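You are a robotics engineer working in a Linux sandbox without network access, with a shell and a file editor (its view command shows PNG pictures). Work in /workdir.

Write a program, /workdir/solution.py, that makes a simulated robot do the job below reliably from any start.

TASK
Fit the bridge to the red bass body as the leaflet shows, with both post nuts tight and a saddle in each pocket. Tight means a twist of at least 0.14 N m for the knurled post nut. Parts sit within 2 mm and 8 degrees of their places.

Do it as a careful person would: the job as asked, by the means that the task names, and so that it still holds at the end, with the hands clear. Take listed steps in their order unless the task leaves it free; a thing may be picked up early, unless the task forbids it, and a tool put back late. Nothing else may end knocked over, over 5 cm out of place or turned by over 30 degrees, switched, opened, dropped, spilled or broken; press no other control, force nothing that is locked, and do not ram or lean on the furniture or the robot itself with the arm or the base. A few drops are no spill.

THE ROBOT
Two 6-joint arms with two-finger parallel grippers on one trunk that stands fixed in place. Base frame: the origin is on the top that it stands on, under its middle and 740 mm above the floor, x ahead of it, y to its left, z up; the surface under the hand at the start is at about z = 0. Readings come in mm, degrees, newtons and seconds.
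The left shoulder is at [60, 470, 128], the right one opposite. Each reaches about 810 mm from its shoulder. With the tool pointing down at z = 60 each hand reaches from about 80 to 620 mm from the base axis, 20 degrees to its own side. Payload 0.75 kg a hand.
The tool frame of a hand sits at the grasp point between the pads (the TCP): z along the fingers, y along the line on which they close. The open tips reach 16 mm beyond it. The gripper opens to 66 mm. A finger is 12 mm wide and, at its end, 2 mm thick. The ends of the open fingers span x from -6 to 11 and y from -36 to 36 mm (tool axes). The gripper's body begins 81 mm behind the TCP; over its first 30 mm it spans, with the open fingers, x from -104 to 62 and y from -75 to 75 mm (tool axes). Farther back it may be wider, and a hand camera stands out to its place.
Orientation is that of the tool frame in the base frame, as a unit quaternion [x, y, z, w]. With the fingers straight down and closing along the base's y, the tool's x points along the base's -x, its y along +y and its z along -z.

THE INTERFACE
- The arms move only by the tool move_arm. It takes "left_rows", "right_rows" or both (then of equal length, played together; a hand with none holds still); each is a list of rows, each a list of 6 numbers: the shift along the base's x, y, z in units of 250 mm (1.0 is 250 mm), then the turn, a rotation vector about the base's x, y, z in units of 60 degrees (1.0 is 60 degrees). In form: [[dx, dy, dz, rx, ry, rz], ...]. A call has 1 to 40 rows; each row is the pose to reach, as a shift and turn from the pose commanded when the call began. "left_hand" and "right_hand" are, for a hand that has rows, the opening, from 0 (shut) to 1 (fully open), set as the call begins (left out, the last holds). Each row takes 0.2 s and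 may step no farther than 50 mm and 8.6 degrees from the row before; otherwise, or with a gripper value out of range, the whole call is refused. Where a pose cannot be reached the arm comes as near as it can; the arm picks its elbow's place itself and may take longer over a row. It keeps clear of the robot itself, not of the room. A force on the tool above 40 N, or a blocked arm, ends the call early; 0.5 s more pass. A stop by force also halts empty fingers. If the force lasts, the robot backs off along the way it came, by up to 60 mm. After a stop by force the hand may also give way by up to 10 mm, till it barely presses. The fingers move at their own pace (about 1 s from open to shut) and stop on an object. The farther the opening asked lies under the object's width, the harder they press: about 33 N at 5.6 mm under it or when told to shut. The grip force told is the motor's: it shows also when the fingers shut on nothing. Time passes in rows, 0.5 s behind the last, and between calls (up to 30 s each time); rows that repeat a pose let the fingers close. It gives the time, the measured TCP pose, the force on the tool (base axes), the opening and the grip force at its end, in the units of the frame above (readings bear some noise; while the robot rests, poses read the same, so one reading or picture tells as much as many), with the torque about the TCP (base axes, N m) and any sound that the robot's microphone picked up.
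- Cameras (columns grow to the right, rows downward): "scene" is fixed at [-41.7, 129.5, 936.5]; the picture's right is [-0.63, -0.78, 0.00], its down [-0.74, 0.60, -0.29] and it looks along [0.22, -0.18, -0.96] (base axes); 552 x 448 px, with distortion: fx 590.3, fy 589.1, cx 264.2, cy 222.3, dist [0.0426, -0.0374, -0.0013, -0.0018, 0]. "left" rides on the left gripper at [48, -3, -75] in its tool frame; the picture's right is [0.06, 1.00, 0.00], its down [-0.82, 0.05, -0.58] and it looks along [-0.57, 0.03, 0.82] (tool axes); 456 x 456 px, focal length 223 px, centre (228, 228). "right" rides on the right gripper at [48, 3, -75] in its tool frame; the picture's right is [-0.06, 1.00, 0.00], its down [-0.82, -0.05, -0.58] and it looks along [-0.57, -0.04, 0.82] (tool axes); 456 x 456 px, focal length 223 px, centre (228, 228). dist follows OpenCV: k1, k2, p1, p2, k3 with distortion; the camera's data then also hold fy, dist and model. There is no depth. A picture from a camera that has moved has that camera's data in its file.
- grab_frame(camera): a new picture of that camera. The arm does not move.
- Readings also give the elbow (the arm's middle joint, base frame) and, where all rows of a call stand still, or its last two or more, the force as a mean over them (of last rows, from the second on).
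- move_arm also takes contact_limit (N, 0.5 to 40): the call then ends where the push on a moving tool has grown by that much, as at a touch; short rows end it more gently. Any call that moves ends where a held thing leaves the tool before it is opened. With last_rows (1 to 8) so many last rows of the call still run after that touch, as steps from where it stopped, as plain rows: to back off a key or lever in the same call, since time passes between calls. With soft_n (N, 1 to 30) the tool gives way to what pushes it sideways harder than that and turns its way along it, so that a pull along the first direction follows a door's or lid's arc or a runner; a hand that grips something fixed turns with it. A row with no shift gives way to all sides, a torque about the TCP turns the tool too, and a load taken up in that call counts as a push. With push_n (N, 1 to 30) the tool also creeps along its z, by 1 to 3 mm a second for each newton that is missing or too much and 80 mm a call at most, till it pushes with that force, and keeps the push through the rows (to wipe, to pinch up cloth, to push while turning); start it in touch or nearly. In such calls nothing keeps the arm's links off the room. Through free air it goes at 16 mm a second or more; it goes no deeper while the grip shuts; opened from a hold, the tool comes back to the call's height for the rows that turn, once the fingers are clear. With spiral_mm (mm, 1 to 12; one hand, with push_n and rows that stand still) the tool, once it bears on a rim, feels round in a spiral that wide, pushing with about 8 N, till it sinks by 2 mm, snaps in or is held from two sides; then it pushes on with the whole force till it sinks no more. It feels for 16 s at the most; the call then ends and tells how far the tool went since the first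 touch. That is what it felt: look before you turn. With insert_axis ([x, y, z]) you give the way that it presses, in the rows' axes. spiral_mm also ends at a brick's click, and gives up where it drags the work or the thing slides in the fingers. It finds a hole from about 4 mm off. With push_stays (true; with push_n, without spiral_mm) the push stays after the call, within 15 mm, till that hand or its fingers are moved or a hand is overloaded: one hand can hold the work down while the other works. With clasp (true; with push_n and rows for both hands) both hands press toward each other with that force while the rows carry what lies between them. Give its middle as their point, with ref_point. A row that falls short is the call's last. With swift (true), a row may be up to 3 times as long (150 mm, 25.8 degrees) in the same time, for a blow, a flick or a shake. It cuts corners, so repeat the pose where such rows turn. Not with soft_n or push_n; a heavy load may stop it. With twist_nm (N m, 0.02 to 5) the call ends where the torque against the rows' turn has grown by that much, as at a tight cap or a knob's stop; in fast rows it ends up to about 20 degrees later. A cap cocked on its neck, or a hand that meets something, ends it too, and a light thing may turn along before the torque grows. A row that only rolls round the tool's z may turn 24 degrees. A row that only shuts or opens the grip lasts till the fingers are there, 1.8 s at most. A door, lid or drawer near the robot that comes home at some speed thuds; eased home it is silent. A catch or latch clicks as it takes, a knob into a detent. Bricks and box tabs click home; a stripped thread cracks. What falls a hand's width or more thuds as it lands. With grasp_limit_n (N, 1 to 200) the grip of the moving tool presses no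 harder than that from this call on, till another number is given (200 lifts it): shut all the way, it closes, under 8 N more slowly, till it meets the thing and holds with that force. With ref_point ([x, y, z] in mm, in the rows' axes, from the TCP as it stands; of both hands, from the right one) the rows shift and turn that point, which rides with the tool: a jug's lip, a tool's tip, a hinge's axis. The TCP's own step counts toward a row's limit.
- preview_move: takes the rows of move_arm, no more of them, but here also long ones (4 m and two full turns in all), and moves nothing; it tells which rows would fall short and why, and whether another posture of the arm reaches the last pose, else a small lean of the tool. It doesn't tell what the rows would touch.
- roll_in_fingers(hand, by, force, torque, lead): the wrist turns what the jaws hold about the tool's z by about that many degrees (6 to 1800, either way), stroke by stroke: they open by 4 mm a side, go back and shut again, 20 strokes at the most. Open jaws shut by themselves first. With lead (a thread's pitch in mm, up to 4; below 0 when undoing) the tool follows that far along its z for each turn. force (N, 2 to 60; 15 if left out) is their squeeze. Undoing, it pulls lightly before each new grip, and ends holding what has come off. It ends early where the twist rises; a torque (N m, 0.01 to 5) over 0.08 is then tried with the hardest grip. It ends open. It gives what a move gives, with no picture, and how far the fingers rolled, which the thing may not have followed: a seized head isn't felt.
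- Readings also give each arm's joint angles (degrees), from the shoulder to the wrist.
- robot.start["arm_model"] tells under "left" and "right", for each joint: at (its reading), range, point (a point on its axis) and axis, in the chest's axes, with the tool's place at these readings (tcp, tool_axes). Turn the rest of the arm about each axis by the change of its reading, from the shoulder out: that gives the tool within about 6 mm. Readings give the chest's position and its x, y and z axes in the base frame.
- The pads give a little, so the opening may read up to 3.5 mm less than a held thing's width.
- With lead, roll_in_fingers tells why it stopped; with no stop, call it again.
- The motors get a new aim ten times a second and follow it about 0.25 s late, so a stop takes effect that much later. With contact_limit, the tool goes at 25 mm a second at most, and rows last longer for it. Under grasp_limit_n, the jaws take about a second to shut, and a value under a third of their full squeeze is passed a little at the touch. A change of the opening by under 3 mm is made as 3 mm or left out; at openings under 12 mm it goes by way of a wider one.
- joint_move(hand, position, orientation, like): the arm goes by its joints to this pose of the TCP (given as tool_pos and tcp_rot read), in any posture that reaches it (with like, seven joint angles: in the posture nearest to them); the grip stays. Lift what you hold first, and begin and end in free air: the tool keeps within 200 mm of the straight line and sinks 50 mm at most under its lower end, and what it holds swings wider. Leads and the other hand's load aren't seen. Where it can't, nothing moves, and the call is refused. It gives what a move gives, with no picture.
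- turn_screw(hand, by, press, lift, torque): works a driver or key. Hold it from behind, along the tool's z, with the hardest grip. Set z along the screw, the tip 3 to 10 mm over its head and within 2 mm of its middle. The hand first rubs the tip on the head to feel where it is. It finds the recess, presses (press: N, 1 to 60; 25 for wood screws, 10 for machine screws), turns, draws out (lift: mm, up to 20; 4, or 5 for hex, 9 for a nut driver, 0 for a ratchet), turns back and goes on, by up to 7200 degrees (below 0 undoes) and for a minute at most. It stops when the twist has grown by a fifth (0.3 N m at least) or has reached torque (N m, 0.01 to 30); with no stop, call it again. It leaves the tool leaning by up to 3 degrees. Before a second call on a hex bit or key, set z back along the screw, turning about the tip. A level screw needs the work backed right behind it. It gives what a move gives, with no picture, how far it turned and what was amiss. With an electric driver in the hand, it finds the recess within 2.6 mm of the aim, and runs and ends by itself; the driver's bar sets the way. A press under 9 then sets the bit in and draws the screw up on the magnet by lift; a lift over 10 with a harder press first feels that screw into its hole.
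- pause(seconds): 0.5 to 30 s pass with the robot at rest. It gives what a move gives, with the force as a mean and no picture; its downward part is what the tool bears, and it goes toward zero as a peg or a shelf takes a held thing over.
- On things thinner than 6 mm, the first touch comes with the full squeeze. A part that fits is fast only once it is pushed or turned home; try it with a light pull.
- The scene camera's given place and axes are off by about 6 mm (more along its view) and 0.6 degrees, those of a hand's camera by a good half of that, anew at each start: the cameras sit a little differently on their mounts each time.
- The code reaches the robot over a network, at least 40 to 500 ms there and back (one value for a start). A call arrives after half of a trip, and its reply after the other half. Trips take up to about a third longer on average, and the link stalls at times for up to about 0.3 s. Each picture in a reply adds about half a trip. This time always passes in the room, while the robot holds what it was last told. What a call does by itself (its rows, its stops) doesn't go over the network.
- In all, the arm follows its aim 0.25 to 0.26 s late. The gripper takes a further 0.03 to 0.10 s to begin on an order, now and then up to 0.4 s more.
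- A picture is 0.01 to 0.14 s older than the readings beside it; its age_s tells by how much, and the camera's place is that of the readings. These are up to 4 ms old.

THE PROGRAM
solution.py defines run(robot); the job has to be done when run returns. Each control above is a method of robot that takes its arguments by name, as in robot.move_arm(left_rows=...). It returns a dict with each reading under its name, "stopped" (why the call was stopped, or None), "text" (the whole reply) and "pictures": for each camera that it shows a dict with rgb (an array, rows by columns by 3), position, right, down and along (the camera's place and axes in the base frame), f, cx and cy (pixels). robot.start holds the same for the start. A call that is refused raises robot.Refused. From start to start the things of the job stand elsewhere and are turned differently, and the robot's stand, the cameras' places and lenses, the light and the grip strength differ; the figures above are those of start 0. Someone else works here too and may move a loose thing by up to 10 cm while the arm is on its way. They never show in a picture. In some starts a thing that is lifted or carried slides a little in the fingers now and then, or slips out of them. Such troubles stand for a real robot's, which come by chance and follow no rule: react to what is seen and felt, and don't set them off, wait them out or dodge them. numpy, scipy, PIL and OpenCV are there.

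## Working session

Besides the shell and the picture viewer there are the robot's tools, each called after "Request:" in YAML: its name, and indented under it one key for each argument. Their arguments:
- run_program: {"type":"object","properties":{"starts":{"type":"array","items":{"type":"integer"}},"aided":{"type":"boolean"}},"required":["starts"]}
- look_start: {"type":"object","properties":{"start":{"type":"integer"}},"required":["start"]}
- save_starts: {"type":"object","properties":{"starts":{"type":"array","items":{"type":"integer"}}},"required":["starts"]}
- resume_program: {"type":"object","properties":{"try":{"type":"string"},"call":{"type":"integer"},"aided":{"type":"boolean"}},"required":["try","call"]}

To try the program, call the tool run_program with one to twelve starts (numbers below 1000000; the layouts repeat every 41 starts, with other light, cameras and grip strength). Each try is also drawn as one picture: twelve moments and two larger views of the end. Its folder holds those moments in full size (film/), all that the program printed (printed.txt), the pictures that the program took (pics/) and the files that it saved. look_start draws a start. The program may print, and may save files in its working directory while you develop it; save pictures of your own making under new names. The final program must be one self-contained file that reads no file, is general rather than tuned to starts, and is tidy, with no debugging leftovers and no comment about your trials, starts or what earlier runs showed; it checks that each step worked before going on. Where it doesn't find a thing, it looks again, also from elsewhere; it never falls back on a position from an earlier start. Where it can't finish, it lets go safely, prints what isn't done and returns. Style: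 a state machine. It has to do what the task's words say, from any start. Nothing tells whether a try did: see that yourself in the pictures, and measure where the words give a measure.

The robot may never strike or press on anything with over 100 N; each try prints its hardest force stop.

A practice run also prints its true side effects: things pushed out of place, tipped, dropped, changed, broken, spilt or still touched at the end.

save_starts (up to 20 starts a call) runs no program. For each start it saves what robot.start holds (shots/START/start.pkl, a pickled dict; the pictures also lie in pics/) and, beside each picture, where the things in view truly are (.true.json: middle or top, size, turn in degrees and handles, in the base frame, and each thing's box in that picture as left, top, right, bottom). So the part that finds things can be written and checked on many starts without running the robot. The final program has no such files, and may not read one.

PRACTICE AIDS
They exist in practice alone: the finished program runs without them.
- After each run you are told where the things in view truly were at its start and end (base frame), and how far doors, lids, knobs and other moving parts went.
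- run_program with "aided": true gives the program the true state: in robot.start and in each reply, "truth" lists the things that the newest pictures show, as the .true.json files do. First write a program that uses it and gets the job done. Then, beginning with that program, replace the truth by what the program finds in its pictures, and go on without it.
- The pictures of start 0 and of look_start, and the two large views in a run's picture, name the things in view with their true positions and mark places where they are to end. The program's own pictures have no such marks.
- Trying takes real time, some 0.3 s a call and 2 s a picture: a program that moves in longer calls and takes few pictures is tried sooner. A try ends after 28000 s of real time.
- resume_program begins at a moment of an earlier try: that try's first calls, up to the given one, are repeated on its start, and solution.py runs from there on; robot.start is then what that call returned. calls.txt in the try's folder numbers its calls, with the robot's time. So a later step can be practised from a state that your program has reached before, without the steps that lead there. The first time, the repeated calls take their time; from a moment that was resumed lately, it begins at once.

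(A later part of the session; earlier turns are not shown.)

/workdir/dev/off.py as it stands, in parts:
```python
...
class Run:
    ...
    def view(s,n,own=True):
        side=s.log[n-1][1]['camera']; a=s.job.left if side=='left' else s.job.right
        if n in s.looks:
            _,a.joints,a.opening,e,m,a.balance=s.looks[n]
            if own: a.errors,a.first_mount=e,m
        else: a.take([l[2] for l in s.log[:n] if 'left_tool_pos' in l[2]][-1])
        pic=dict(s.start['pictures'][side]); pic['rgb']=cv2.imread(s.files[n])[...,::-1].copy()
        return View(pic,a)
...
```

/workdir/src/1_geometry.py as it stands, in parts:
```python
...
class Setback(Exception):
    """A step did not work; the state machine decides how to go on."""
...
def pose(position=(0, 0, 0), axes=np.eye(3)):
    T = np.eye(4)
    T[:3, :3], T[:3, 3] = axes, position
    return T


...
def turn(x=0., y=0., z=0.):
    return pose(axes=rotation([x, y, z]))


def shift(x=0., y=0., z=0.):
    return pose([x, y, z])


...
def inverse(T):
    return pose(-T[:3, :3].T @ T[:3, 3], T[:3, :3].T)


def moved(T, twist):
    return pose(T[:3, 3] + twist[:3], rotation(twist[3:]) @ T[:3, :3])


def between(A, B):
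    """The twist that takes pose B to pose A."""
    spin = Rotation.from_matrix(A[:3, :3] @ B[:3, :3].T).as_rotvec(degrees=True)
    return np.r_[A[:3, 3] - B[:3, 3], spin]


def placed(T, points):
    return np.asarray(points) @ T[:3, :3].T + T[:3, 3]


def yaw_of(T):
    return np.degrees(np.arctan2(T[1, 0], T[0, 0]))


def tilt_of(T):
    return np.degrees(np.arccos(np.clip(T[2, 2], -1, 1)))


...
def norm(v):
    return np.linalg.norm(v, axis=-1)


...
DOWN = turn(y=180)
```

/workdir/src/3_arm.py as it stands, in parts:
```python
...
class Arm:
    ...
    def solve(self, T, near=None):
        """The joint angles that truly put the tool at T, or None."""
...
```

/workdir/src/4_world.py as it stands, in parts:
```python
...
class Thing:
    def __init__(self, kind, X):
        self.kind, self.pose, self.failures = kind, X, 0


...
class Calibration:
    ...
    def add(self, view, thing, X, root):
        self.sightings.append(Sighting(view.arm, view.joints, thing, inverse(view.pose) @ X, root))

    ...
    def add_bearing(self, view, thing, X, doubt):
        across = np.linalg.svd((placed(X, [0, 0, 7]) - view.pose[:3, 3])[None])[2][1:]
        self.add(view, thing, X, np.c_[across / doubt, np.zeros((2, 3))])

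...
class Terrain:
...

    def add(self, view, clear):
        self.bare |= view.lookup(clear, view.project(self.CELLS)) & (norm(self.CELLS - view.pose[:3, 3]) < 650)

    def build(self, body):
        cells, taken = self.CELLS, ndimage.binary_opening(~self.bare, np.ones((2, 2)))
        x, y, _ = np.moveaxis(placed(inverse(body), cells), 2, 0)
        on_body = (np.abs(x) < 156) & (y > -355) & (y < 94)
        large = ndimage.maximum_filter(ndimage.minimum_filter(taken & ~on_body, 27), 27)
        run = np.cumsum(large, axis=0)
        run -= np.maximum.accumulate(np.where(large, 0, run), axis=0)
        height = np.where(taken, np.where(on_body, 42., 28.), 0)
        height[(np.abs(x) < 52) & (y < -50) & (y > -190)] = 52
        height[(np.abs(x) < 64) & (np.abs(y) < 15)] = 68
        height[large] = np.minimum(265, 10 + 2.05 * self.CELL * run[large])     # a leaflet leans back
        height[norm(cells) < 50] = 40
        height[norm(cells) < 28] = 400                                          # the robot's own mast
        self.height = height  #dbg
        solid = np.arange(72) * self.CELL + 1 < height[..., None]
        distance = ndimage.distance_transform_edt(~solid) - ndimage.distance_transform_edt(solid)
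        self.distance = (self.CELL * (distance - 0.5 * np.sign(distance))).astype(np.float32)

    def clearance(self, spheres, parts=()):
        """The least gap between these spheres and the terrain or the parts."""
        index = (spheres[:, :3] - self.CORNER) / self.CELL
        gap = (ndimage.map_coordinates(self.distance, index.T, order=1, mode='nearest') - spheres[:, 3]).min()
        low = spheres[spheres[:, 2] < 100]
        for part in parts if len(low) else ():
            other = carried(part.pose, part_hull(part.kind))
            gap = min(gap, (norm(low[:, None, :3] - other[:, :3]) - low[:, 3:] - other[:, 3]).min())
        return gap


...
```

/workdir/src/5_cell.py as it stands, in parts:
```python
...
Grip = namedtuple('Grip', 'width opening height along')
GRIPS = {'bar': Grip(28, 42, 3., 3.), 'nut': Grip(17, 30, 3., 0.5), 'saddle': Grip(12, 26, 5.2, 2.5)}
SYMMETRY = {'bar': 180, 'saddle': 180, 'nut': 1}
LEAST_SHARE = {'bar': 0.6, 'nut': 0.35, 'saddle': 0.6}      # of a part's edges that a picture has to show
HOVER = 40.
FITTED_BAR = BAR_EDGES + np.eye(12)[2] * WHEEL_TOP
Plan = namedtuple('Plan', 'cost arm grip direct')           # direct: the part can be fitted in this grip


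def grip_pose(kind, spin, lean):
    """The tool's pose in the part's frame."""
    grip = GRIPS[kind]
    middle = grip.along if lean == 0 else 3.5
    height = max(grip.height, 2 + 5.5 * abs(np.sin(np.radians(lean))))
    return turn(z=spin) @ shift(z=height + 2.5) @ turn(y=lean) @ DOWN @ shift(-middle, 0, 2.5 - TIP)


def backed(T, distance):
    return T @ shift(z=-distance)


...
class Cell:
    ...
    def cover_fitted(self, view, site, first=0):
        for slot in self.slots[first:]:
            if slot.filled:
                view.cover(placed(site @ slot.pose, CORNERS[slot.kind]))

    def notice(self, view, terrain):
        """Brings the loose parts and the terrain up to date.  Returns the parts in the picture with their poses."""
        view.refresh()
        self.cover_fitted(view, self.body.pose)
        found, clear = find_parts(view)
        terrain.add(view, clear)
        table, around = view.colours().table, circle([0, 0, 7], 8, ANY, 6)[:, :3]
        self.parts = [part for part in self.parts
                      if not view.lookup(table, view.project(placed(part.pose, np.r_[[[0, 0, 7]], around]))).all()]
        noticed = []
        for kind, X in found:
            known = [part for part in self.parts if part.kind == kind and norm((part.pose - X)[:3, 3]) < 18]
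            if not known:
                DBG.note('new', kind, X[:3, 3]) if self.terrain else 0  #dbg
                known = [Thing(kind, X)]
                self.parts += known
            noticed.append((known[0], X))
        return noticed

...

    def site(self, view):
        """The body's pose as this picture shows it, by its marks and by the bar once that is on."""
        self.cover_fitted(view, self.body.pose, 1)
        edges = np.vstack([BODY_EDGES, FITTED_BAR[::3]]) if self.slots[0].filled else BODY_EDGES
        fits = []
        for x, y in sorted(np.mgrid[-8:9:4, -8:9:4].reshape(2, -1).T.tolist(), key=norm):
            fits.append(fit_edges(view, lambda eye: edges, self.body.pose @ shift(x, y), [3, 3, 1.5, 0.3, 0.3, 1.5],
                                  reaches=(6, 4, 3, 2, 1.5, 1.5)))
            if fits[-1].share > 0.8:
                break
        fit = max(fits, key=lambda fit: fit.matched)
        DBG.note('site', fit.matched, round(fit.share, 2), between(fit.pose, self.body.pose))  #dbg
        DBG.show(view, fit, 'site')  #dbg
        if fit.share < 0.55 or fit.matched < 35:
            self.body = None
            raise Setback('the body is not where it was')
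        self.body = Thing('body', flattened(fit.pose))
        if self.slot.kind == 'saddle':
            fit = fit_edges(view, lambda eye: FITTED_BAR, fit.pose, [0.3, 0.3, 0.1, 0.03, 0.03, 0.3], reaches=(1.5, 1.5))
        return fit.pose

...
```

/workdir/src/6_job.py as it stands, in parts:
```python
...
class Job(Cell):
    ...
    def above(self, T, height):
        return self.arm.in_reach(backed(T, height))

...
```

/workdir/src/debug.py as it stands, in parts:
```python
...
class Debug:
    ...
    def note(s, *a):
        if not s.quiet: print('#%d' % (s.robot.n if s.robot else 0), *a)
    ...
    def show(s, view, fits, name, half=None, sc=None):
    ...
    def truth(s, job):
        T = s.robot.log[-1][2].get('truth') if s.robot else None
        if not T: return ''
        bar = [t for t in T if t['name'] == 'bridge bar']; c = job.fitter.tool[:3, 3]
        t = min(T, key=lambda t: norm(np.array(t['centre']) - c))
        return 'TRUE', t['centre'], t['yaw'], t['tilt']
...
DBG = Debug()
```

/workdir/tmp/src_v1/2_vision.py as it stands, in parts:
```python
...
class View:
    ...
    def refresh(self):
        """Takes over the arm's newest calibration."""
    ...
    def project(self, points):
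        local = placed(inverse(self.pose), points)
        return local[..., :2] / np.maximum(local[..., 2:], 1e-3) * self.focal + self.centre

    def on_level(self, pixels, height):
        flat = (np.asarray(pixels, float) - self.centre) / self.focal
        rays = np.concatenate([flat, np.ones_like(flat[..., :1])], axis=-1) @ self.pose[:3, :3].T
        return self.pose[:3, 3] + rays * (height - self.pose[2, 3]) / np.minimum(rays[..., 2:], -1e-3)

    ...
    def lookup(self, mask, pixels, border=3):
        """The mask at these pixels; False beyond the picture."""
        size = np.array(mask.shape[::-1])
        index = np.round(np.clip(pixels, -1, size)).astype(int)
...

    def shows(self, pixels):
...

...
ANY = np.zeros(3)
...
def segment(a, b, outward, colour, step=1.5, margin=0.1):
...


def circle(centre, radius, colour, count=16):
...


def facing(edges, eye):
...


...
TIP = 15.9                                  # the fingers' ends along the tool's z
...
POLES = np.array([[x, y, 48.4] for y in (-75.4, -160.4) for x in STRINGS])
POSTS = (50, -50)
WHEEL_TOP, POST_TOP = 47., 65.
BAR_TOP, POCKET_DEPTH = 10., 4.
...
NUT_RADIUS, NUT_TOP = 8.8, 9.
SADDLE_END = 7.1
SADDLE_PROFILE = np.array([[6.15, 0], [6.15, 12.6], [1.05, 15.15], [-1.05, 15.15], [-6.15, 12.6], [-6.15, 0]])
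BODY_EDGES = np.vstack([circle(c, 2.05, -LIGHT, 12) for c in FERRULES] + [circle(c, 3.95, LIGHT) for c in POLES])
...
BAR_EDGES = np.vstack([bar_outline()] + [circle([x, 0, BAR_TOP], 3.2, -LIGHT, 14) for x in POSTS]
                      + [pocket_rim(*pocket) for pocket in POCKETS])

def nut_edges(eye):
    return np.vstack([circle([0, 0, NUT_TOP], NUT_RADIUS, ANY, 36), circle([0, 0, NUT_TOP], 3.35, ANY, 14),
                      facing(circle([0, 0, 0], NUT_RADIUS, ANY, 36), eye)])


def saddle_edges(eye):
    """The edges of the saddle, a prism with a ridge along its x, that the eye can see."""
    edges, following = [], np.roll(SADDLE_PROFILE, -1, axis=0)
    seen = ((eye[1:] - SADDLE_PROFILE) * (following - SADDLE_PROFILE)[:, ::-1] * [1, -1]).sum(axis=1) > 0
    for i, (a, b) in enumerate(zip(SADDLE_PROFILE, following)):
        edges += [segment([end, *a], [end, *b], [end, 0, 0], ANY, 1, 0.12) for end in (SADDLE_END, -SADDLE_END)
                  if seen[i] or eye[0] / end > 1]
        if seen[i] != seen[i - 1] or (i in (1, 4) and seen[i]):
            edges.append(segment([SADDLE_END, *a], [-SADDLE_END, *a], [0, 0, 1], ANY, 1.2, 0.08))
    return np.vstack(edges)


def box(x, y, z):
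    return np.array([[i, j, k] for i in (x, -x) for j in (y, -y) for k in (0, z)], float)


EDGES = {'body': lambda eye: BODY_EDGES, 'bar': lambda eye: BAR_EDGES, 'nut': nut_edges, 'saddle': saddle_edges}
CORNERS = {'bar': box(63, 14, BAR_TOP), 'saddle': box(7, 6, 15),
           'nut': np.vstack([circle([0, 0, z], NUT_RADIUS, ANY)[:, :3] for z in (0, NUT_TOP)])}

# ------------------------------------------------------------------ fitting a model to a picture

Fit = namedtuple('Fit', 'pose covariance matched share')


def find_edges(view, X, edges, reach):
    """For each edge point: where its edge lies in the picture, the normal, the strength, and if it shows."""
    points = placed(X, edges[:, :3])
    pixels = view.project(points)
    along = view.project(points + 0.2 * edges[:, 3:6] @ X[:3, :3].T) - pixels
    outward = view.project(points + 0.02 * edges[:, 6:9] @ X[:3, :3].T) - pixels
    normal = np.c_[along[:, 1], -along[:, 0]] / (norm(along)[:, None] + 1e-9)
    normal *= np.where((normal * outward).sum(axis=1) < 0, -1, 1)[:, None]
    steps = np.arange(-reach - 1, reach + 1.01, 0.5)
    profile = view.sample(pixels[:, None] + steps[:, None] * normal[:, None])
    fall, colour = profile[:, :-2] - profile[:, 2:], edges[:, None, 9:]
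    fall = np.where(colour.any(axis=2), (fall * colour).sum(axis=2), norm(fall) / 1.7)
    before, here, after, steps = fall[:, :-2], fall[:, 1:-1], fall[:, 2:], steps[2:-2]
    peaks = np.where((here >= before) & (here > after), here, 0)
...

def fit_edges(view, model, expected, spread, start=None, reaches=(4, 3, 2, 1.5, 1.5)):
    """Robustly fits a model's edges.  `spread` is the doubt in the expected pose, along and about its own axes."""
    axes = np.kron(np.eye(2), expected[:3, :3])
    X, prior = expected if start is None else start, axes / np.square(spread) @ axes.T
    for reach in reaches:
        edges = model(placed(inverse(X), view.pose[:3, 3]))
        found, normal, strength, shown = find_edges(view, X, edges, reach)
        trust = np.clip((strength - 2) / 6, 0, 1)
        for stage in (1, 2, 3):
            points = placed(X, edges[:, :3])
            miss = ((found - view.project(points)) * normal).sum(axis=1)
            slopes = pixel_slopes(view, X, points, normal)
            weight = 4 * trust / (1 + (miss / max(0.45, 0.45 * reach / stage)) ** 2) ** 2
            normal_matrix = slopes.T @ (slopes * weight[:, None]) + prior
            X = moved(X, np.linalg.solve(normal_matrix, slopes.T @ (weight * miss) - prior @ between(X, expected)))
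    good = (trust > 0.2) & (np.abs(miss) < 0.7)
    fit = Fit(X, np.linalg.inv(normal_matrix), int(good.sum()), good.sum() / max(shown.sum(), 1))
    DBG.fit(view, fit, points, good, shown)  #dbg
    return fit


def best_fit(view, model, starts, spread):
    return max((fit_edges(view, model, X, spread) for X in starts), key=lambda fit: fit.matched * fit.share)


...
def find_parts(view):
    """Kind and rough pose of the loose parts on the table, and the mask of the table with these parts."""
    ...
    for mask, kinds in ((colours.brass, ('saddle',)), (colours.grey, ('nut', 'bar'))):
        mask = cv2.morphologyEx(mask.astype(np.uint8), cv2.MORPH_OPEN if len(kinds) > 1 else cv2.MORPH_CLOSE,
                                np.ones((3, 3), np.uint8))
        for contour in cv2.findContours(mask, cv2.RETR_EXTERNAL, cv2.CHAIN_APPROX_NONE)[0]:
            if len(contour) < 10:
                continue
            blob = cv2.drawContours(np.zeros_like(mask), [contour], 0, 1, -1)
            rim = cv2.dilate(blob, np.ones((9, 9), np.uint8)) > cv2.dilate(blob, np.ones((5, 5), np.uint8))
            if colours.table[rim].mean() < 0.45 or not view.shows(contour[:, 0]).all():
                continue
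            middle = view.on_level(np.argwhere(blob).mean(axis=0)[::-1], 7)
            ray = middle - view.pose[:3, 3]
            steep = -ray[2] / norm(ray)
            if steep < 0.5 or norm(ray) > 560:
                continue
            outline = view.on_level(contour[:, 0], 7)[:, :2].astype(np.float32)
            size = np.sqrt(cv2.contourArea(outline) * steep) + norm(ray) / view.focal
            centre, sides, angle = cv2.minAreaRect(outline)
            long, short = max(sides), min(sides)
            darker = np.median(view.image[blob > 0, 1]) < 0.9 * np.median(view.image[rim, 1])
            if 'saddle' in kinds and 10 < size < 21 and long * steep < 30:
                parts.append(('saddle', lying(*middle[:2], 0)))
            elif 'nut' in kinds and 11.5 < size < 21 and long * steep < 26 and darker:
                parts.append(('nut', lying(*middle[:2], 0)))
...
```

View /workdir/tmp/m.png

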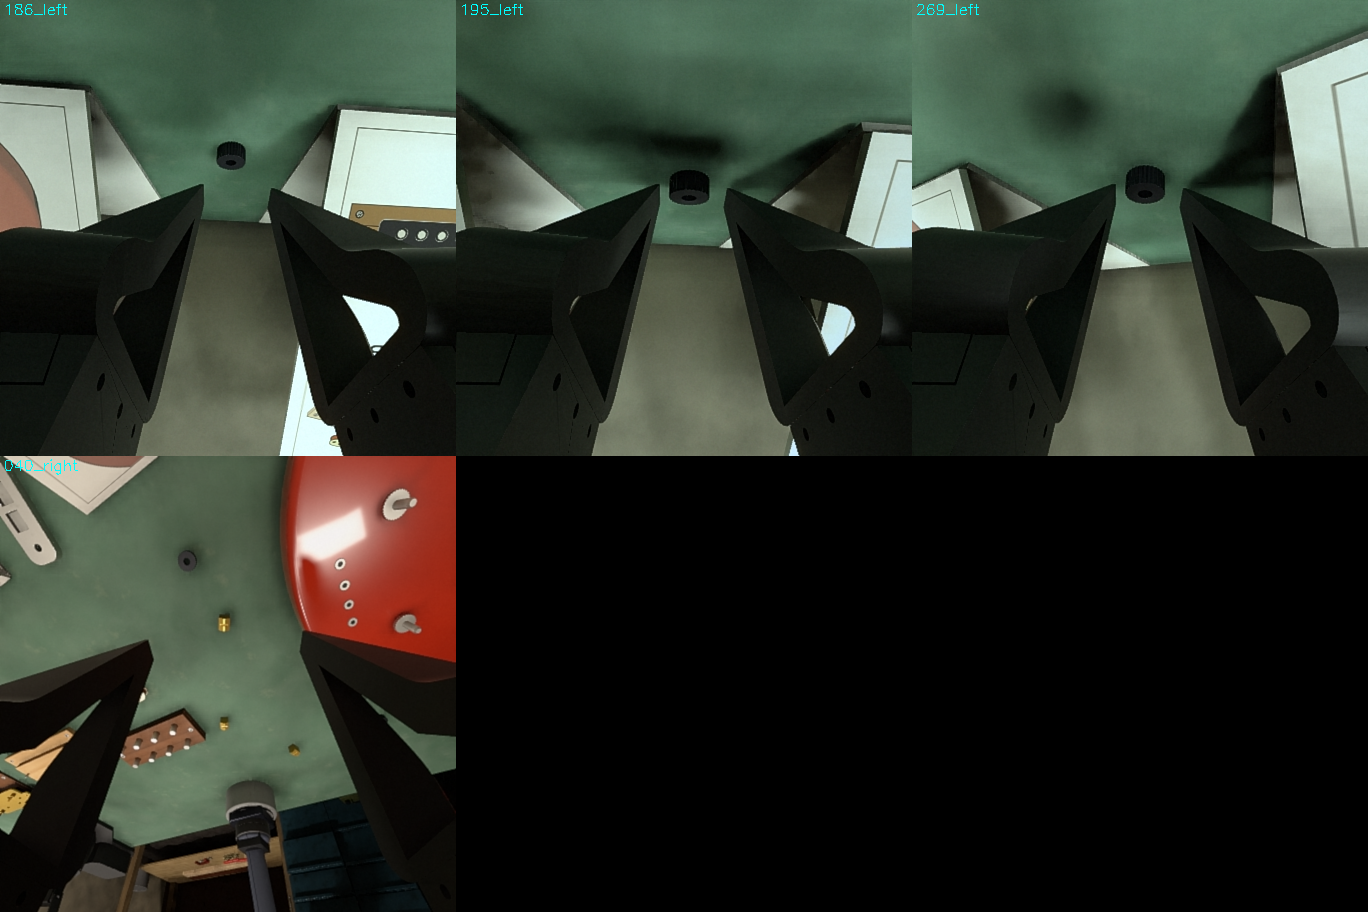

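View /workdir/tmp/m2.png

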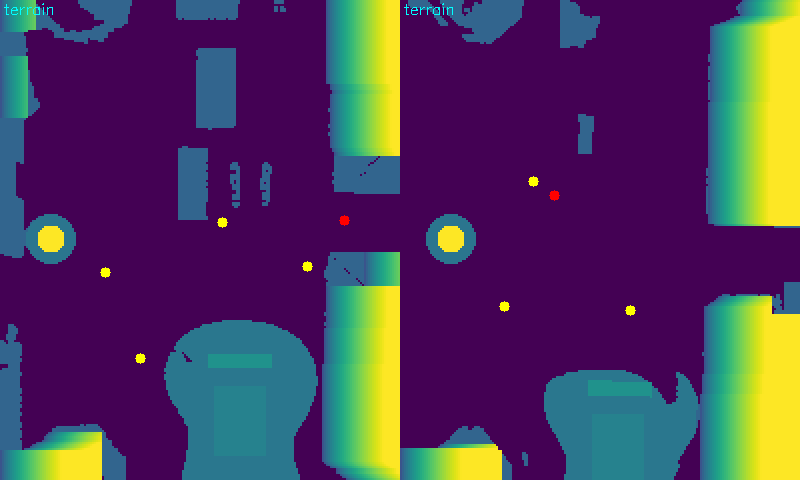

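```bash
cd /workdir; cp -r src tmp/src_v2; python3 - <<'E'
def edit(path,*pairs):
    s=open(path).read()
    for a,b in pairs:
        assert s.count(a)==1,(path,a,s.count(a))
        s=s.replace(a,b)
    open(path,'w').write(s)
def cut(path,a,b,new):
    s=open(path).read(); i=s.index(a); j=s.index(b,i) if b else len(s)
    open(path,'w').write(s[:i]+new+s[j:])
open('dev/ed.py','w').write('''def edit(path,*pairs):
    s=open(path).read()
    for a,b in pairs:
        assert s.count(a)==1,(path,a,s.count(a))
        s=s.replace(a,b)
    open(path,'w').write(s)
def cut(path,a,b,new):
    s=open(path).read(); i=s.index(a); j=s.index(b,i) if b else len(s)
    open(path,'w').write(s[:i]+new+s[j:])
G,V,A,W,C,J=['/workdir/src/'+n for n in ('1_geometry.py','2_vision.py','3_arm.py','4_world.py','5_cell.py','6_job.py')]
''')
exec(open('dev/ed.py').read())
cut(V,"def nut_edges(eye):","def saddle_edges",'''def nut_edges(eye):
    side = np.cross([0, 0, 1], eye) / (norm(eye[:2]) + 1e-9)
    edges = [segment(NUT_RADIUS * out, NUT_RADIUS * out + [0, 0, NUT_TOP], out, ANY, 2) for out in (side, -side)]
    for z, seen in ((0, eye[2] < -15), (NUT_TOP, eye[2] > NUT_TOP + 15)):
        rim = circle([0, 0, z], NUT_RADIUS, ANY, 36)
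        edges += [rim, circle([0, 0, z], 3.35, ANY, 14)] if seen else [facing(rim, eye)]
    return np.vstack(edges)


''')
cut(V,"def box(x, y, z):","# ------------------------------------------------------------------ fitting",'''EDGES = {'body': lambda eye: BODY_EDGES, 'bar': lambda eye: BAR_EDGES, 'nut': nut_edges, 'saddle': saddle_edges}
CORNERS = {'bar': np.array([[x, y, z] for x in (63, -63) for y in (14, -14) for z in (0, BAR_TOP)]),
           'nut': np.vstack([circle([0, 0, z], NUT_RADIUS, ANY)[:, :3] for z in (0, NUT_TOP)]),
           'saddle': np.array([[x, y, z] for x in (SADDLE_END, -SADDLE_END) for y, z in SADDLE_PROFILE])}
MIDDLE = {'bar': shift(z=5), 'nut': shift(z=4.5), 'saddle': shift(z=7)}
# the ways in which a part can lie on a flat surface, upright first, with the turns about z that differ
RESTS = {'bar': [(turn(), [0])], 'nut': [(turn(), [0]), (turn(x=90), range(0, 180, 20))],
         'saddle': [(turn(), range(0, 180, 20))] + [(rest, range(0, 360, 20))
                                                    for rest in (turn(x=90), turn(y=90), turn(x=153.4))]}


def middle_of(kind, X):
    return (X @ MIDDLE[kind])[:3, 3]


def resting(kind, attitude, x=0., y=0., level=0.):
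    """The pose of a part with this attitude that has its middle over (x, y) and its lowest corner on the level."""
    X = attitude @ inverse(MIDDLE[kind])
    return shift(x, y, level - placed(X, CORNERS[kind])[:, 2].min()) @ X


''')
edit(V,('''def fit_edges(view, model, expected, spread, start=None, reaches=(4, 3, 2, 1.5, 1.5)):
    """Robustly fits a model's edges.  `spread` is the doubt in the expected pose, along and about its own axes."""
    axes = np.kron(np.eye(2), expected[:3, :3])
''','''def fit_edges(view, model, expected, spread, start=None, reaches=(4, 3, 2, 1.5, 1.5), frame=np.eye(4)):
    """Robustly fits a model's edges.  `spread` is the doubt in the expected pose, along and about the frame's axes."""
    axes = np.kron(np.eye(2), frame[:3, :3])
'''),
('''def best_fit(view, model, starts, spread):
    return max((fit_edges(view, model, X, spread) for X in starts), key=lambda fit: fit.matched * fit.share)
''','''def quality(fit):
    return fit.matched * fit.share


def best_fit(view, model, starts, spread):
    return max((fit_edges(view, model, X, spread) for X in starts), key=quality)
'''),
('''            if colours.table[rim].mean() < 0.45 or not view.shows(contour[:, 0]).all():
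                continue
''',''),
('''            if steep < 0.5 or norm(ray) > 560:
                continue
''','''            apart = colours.table[rim].mean() > (0.45 if steep > 0.85 or len(contour) > 150 else 0.7)
            if steep < 0.5 or norm(ray) > 560 or not apart or not view.shows(contour[:, 0]).all():
                continue
'''))
open(V,'a').write('''

def likely_spots(view, kind, spots):
    """Rough poses, among these spots, at which a patch has the part's colour and shape on any background."""
    colours, bright = view.colours(), view.image.max(axis=2)
    dark = bright < 0.6 * cv2.blur(bright, (61, 61))
    mask = {'bar': colours.grey & ~dark, 'nut': dark & ~colours.red & ~view.hidden, 'saddle': colours.brass}[kind]
    if kind == 'bar':
        inner, outer = (np.array([[x, y, 0] for x in range(-56, 57, 16) for y in (-half, half)]) for half in (10, 22))
        outer, yaws = np.r_[outer, [[x, y, 0] for x in (-72, 72) for y in (-8, 0, 8)]], range(0, 180, 5)
    else:
        inner, outer, yaws = circle([0, 0, 0], 5, ANY, 8)[:, :3], circle([0, 0, 0], 15, ANY, 12)[:, :3], [0]

    def covered(points, yaw):
        return view.lookup(mask, view.project(spots[:, None] + placed(turn(z=yaw), points))).mean(axis=1)

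    scores = np.array([covered(inner, yaw) - covered(outer, yaw) for yaw in yaws])
    for _ in range(6):
        yaw, spot = np.unravel_index(scores.argmax(), scores.shape)
        if scores[yaw, spot] < 0.4:
            return
        yield shift(*spots[spot]) @ turn(z=yaws[yaw])
        scores[:, norm(spots - spots[spot]) < 9] = 0


def fit_fallen(view, kind, spot, levels):
    """Fits a part whose middle shows at this spot, whichever way up it lies on whichever of these levels."""
    pixel, fits = view.project(spot[:3, 3]), []
    for level in levels:
        x, y, _ = view.on_level(pixel, level + MIDDLE[kind][2, 3] + 1)
        for tipped, (rest, yaws) in enumerate(RESTS[kind]):
            starts = [resting(kind, turn(z=yaw_of(spot) + yaw) @ rest, x, y, level) for yaw in yaws]
            fit = best_fit(view, EDGES[kind], starts, [4, 4, 1.5, 0.5, 0.5, 15])
            fits.append((fit.share - 0.06 * bool(tipped), fit))
            if not tipped and level > 0:
                starts = [shift(*view.on_level(pixel, level + 7 + rise)) @ turn(z=yaw_of(fit.pose) + yaw, y=0) @ turn(y=dip)
                          @ inverse(MIDDLE[kind]) for rise in (0, 6) for dip in (0, 10, -10) for yaw in (0, 3, -3)]
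                fit = max((fit_edges(view, EDGES[kind], X, [4, 4, 4, 10, 10, 10], reaches=(6, 4, 3, 2, 1.5, 1.5))
                           for X in starts), key=quality)
                fits.append((fit.share - 0.1, fit))
    DBG.note('fallen', kind, [(round(float(f.share), 2), f.matched) for _, f in fits])  #dbg
    return max((entry for entry in fits), key=lambda entry: entry[0] * (entry[1].matched >= 25))[1]
''')
edit(W,('''    def __init__(self, kind, X):
        self.kind, self.pose, self.failures = kind, X, 0
''','''    """The body or a loose part.  `tried` are the tool's poses in which taking it came to nothing."""

    def __init__(self, kind, X):
        self.kind, self.pose, self.tried, self.fallen = kind, X, [], False

    @property
    def middle(self):
        return middle_of(self.kind, self.pose)
'''))
cut(W,"    def add(self, view, clear):","        solid = ",'''    def add(self, view, clear):
        near = norm(self.CELLS - view.pose[:3, 3]) < 2.1 * view.pose[2, 3]
        self.bare |= view.lookup(clear, view.project(self.CELLS)) & near

    def build(self, body, slots):
        cells = self.CELLS
        taken = ndimage.maximum_filter(ndimage.minimum_filter(~self.bare, 3), 3)
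        x, y, _ = np.moveaxis(placed(inverse(body), cells), 2, 0)
        on_body = (np.abs(x) < 156) & (y > -355) & (y < 94)
        tall = ~ndimage.binary_opening(self.bare, np.ones((3, 3))) & ~on_body
        tall = ndimage.maximum_filter(ndimage.minimum_filter(tall, 27), 27)
        tall |= np.maximum.accumulate(tall & (cells[..., 0] > body[0, 3] + 120), axis=0)
        run = np.cumsum(tall, axis=0)
        run -= np.maximum.accumulate(np.where(tall, 0, run), axis=0)
        height = self.height = np.where(taken, np.where(on_body, BODY_TOP, 28.), 0)
        height[tall] = np.minimum(265, 10 + 2.05 * self.CELL * run[tall])       # a leaflet leans back
        height[norm(cells) < 50] = 40
        height[norm(cells) < 28] = 400                                          # the robot's own mast
        blocks = [(0, row, 47, 20, POLES[0, 2]) for row in POLES[::4, 1]]
        blocks += [block for post in POSTS for block in ((post, 0, 9, 9, WHEEL_TOP), (post, 0, 4, 4, POST_TOP))]
        blocks += [(*slot.pose[:2, 3], *CORNERS[slot.kind].max(axis=0) + [0, 0, slot.pose[2, 3]])
                   for slot in slots if slot.filled]
        for middle_x, middle_y, half_x, half_y, top in blocks:
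            inside = (np.abs(x - middle_x) < half_x) & (np.abs(y - middle_y) < half_y)
            height[inside] = np.maximum(height[inside], top)
''')
edit(W,('''    def clearance(self''','''    def around(self, point, radius):
        """The points of the surface within this distance of a point, seen from above."""
        near = norm((self.CELLS - point)[..., :2]) < radius
        return np.c_[self.CELLS[near][:, :2], self.height[near]]

    def clearance(self'''))
edit(V,("WHEEL_TOP, POST_TOP = 47., 65.","BODY_TOP, WHEEL_TOP, POST_TOP = 40., 47., 65."))

edit(C,("GRIPS = {'bar': Grip(28, 42, 3., 3.), 'nut': Grip(17, 30, 3., 0.5), 'saddle': Grip(12, 26, 5.2, 2.5)}\nSYMMETRY = {'bar': 180, 'saddle': 180, 'nut': 1}\nLEAST_SHARE = {'bar': 0.6, 'nut': 0.35, 'saddle': 0.6}      # of a part's edges that a picture has to show\n",
"GRIPS = {'bar': Grip(28, 42, 1.8, 3.), 'nut': Grip(17, 30, 1.8, 0.5), 'saddle': Grip(12, 26, 4.8, 2.5)}\nSPINS = {'bar': 180, 'nut': 30, 'saddle': 90}               # between the ways of closing the fingers on a part\n"),
("Plan = namedtuple('Plan', 'cost arm grip direct')           # direct: the part can be fitted in this grip",
"# grip: the tool's pose in the part's frame; across: the part's axis between the pads; direct: it can be fitted so\nPlan = namedtuple('Plan', 'cost arm grip across direct')"))
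cut(C,"def grip_pose(","def backed",'''def grip_pose(kind, spin, lean):
    """The tool's pose in the frame of a part that stands upright."""
    grip = GRIPS[kind]
    middle = grip.along if lean == 0 else 3.5
    height = max(grip.height, 1.2 + 5.5 * abs(np.sin(np.radians(lean))))
    return turn(z=spin) @ shift(z=height + 2.5) @ turn(y=lean) @ DOWN @ shift(-middle, 0, 2.5 - TIP)


''')
cut(C,"    def notice(self, view, terrain):","    def site(self, view):",'''    def sight_parts(self, view):
        """Pairs the parts in a picture with the known ones, however far off the arm reads, and calibrates by them."""
        view.refresh()
        self.cover_fitted(view, self.body.pose)
        found = find_parts(view)[0]
        pairs = [(part, X) for kind, X in found for part in self.parts
                 if part.kind == kind and norm((part.pose - X)[:2, 3]) < 50]
        offsets = np.array([(part.pose - X)[:2, 3] for part, X in pairs] + [np.zeros(2)])
        agree = norm(offsets[:, None] - offsets[:-1]) < 13
        best = np.argmax(agree.sum(axis=1) - norm(offsets) / 25)
        pairs = [pair for pair, agrees in zip(pairs, agree[best]) if agrees]
        for kind, X in found:
            if not any(X is other for _, other in pairs):
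                self.parts.append(Thing(kind, shift(*offsets[best]) @ X))
                pairs.append((self.parts[-1], X))
        for part, X in pairs:
            self.calibration.add_bearing(view, part, X, 3. if part.kind == 'bar' else 1.5)
        self.calibration.solve()

    def notice(self, view):
        """Brings the loose parts and the terrain up to date.  Returns the parts in the picture with their poses."""
        view.refresh()
        self.cover_fitted(view, self.body.pose)
        found, clear = find_parts(view)
        self.terrain.add(view, clear)
        table, around = view.colours().table, np.r_[[[0, 0, 0]], circle([0, 0, 0], 9, ANY, 8)[:, :3]]
        self.parts = [part for part in self.parts if norm(part.middle - view.pose[:3, 3]) > 1.5 * view.pose[2, 3]
                      or not view.lookup(table, view.project(part.middle + around)).all()]
        view.refresh()
        return [(self.known(kind, X), X) for kind, X in found]

    def known(self, kind, X):
        """The loose part at X, which is entered in the list if it is new."""
        for part in self.parts:
            if part.kind == kind and norm(part.middle - middle_of(kind, X)) < 18:
                return part
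        DBG.note('new', kind, X[:3, 3])  #dbg
        self.parts.append(Thing(kind, X))
        return self.parts[-1]

    def levels(self, kind, point):
        """The heights on which a part that shows at this point may lie."""
        return np.unique(self.terrain.around(point, 40 if kind == 'bar' else 9)[:, 2].clip(0, POST_TOP))

    def rummage(self, view, kind, point):
        """Looks round a point for a fallen part, also on the body and the bridge.  Returns it, or None."""
        view.refresh()
        self.cover_fitted(view, self.body.pose, 1)
        spots = self.terrain.around(point, 130)
        spots = np.vstack([spots + [offset, offset, 7] for offset in (0, 2)])
        fits = [fit_fallen(view, kind, spot, self.levels(kind, spot[:3, 3]))
                for spot in likely_spots(view, kind, spots[spots[:, 2] < 80])]
        others = [part.middle for part in self.others(self.part) if part.kind == kind and not part.fallen]
        for fit in sorted(fits, key=lambda fit: -fit.share):
            DBG.note('rummage', kind, fit.matched, round(fit.share, 2), between(fit.pose, np.eye(4)))  #dbg
            DBG.show(view, fit, 'rummage')  #dbg
            if fit.share > 0.7 and fit.matched >= 25 and all(norm(middle_of(kind, fit.pose) - m) > 12 for m in others):
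                part = self.known(kind, fit.pose)
                part.pose = fit.pose
                return part
        return None

    def resight(self, view, afresh=False):
        """Measures the part in work anew; afresh, without trusting how it was thought to lie."""
        part, kind = self.part, self.part.kind
        seen = [X for known, X in self.notice(view) if known.kind == kind and norm(known.middle - part.middle) < 25]
        flat = any(abs(tilt_of(part.pose) - tilt_of(rest)) < 2.5 for rest, _ in RESTS[kind])
        spread = [4, 4, 1.2, 0.5, 0.5, 15] if flat else [4, 4, 3, 5, 5, 10]
        if kind == 'nut' and tilt_of(part.pose) < 45:
            spread[5] = 0.01
        self.cover_fitted(view, self.body.pose, 1)
        fits = [fit_edges(view, EDGES[kind], part.pose, spread, shift(z=z) @ part.pose) for z in (0, 2.5, -2.5)]
        if afresh:
            fits += [best_fit(view, EDGES[kind], [X @ turn(z=yaw) for yaw in RESTS[kind][0][1]], spread) for X in seen]
        fit = max(fits, key=quality)
        if afresh and (part.fallen or fit.share < 0.7):
            spots = list(likely_spots(view, kind, part.middle + np.mgrid[-12:13:2, -12:13:2, :1].reshape(3, -1).T))
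            fits = [fit_fallen(view, kind, spot, self.levels(kind, part.middle)) for spot in spots[:1]]
            fit = max([fit] + fits, key=lambda other: other.share + 0.03 * (other is fit))
        DBG.note('measure', kind, fit.matched, round(fit.share, 2), between(fit.pose, np.eye(4)), DBG.truth(self) if part.fallen else '')  #dbg
        DBG.show(view, fit, kind)  #dbg
        if fit.share < 0.55 or fit.matched < 20:
            raise Setback(f'the {kind} is not where it was')
        if flat and not afresh:
            part.pose = shift(*(fit.pose - part.pose)[:2, 3]) @ moved(part.pose, between(fit.pose, part.pose) * np.eye(6)[5])
            return shift(z=(fit.pose - part.pose)[2, 3]) @ part.pose
        part.pose = fit.pose
        return fit.pose

    def sight_held(self, view):
        """Measures anew how the part sits in the fingers."""
        kind = self.part.kind
        if view.opening < GRIPS[kind].width - 4:
            raise Setback(f'the {kind} has slipped out')
        starts = [view.tool @ shift(x, 0, z) @ self.held for x, z in ((0, 0), (2.5, 0), (-2.5, 0), (0, 3), (0, 6))]
        fit = max((fit_edges(view, EDGES[kind], starts[0], [2, 0.4, 1, 1, 3, 1], start, frame=view.tool)
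                   for start in starts), key=lambda fit: fit.matched)
        DBG.note('in hand', fit.matched, round(fit.share, 2), 'change', between(inverse(view.tool) @ fit.pose, self.held), 'at', (inverse(view.tool) @ fit.pose)[:3, 3], 'width', view.opening)  #dbg
        DBG.show(view, fit, 'held')  #dbg
        self.held = inverse(view.tool) @ fit.pose
        return fit

''')
E
```

```text
(no output)
```

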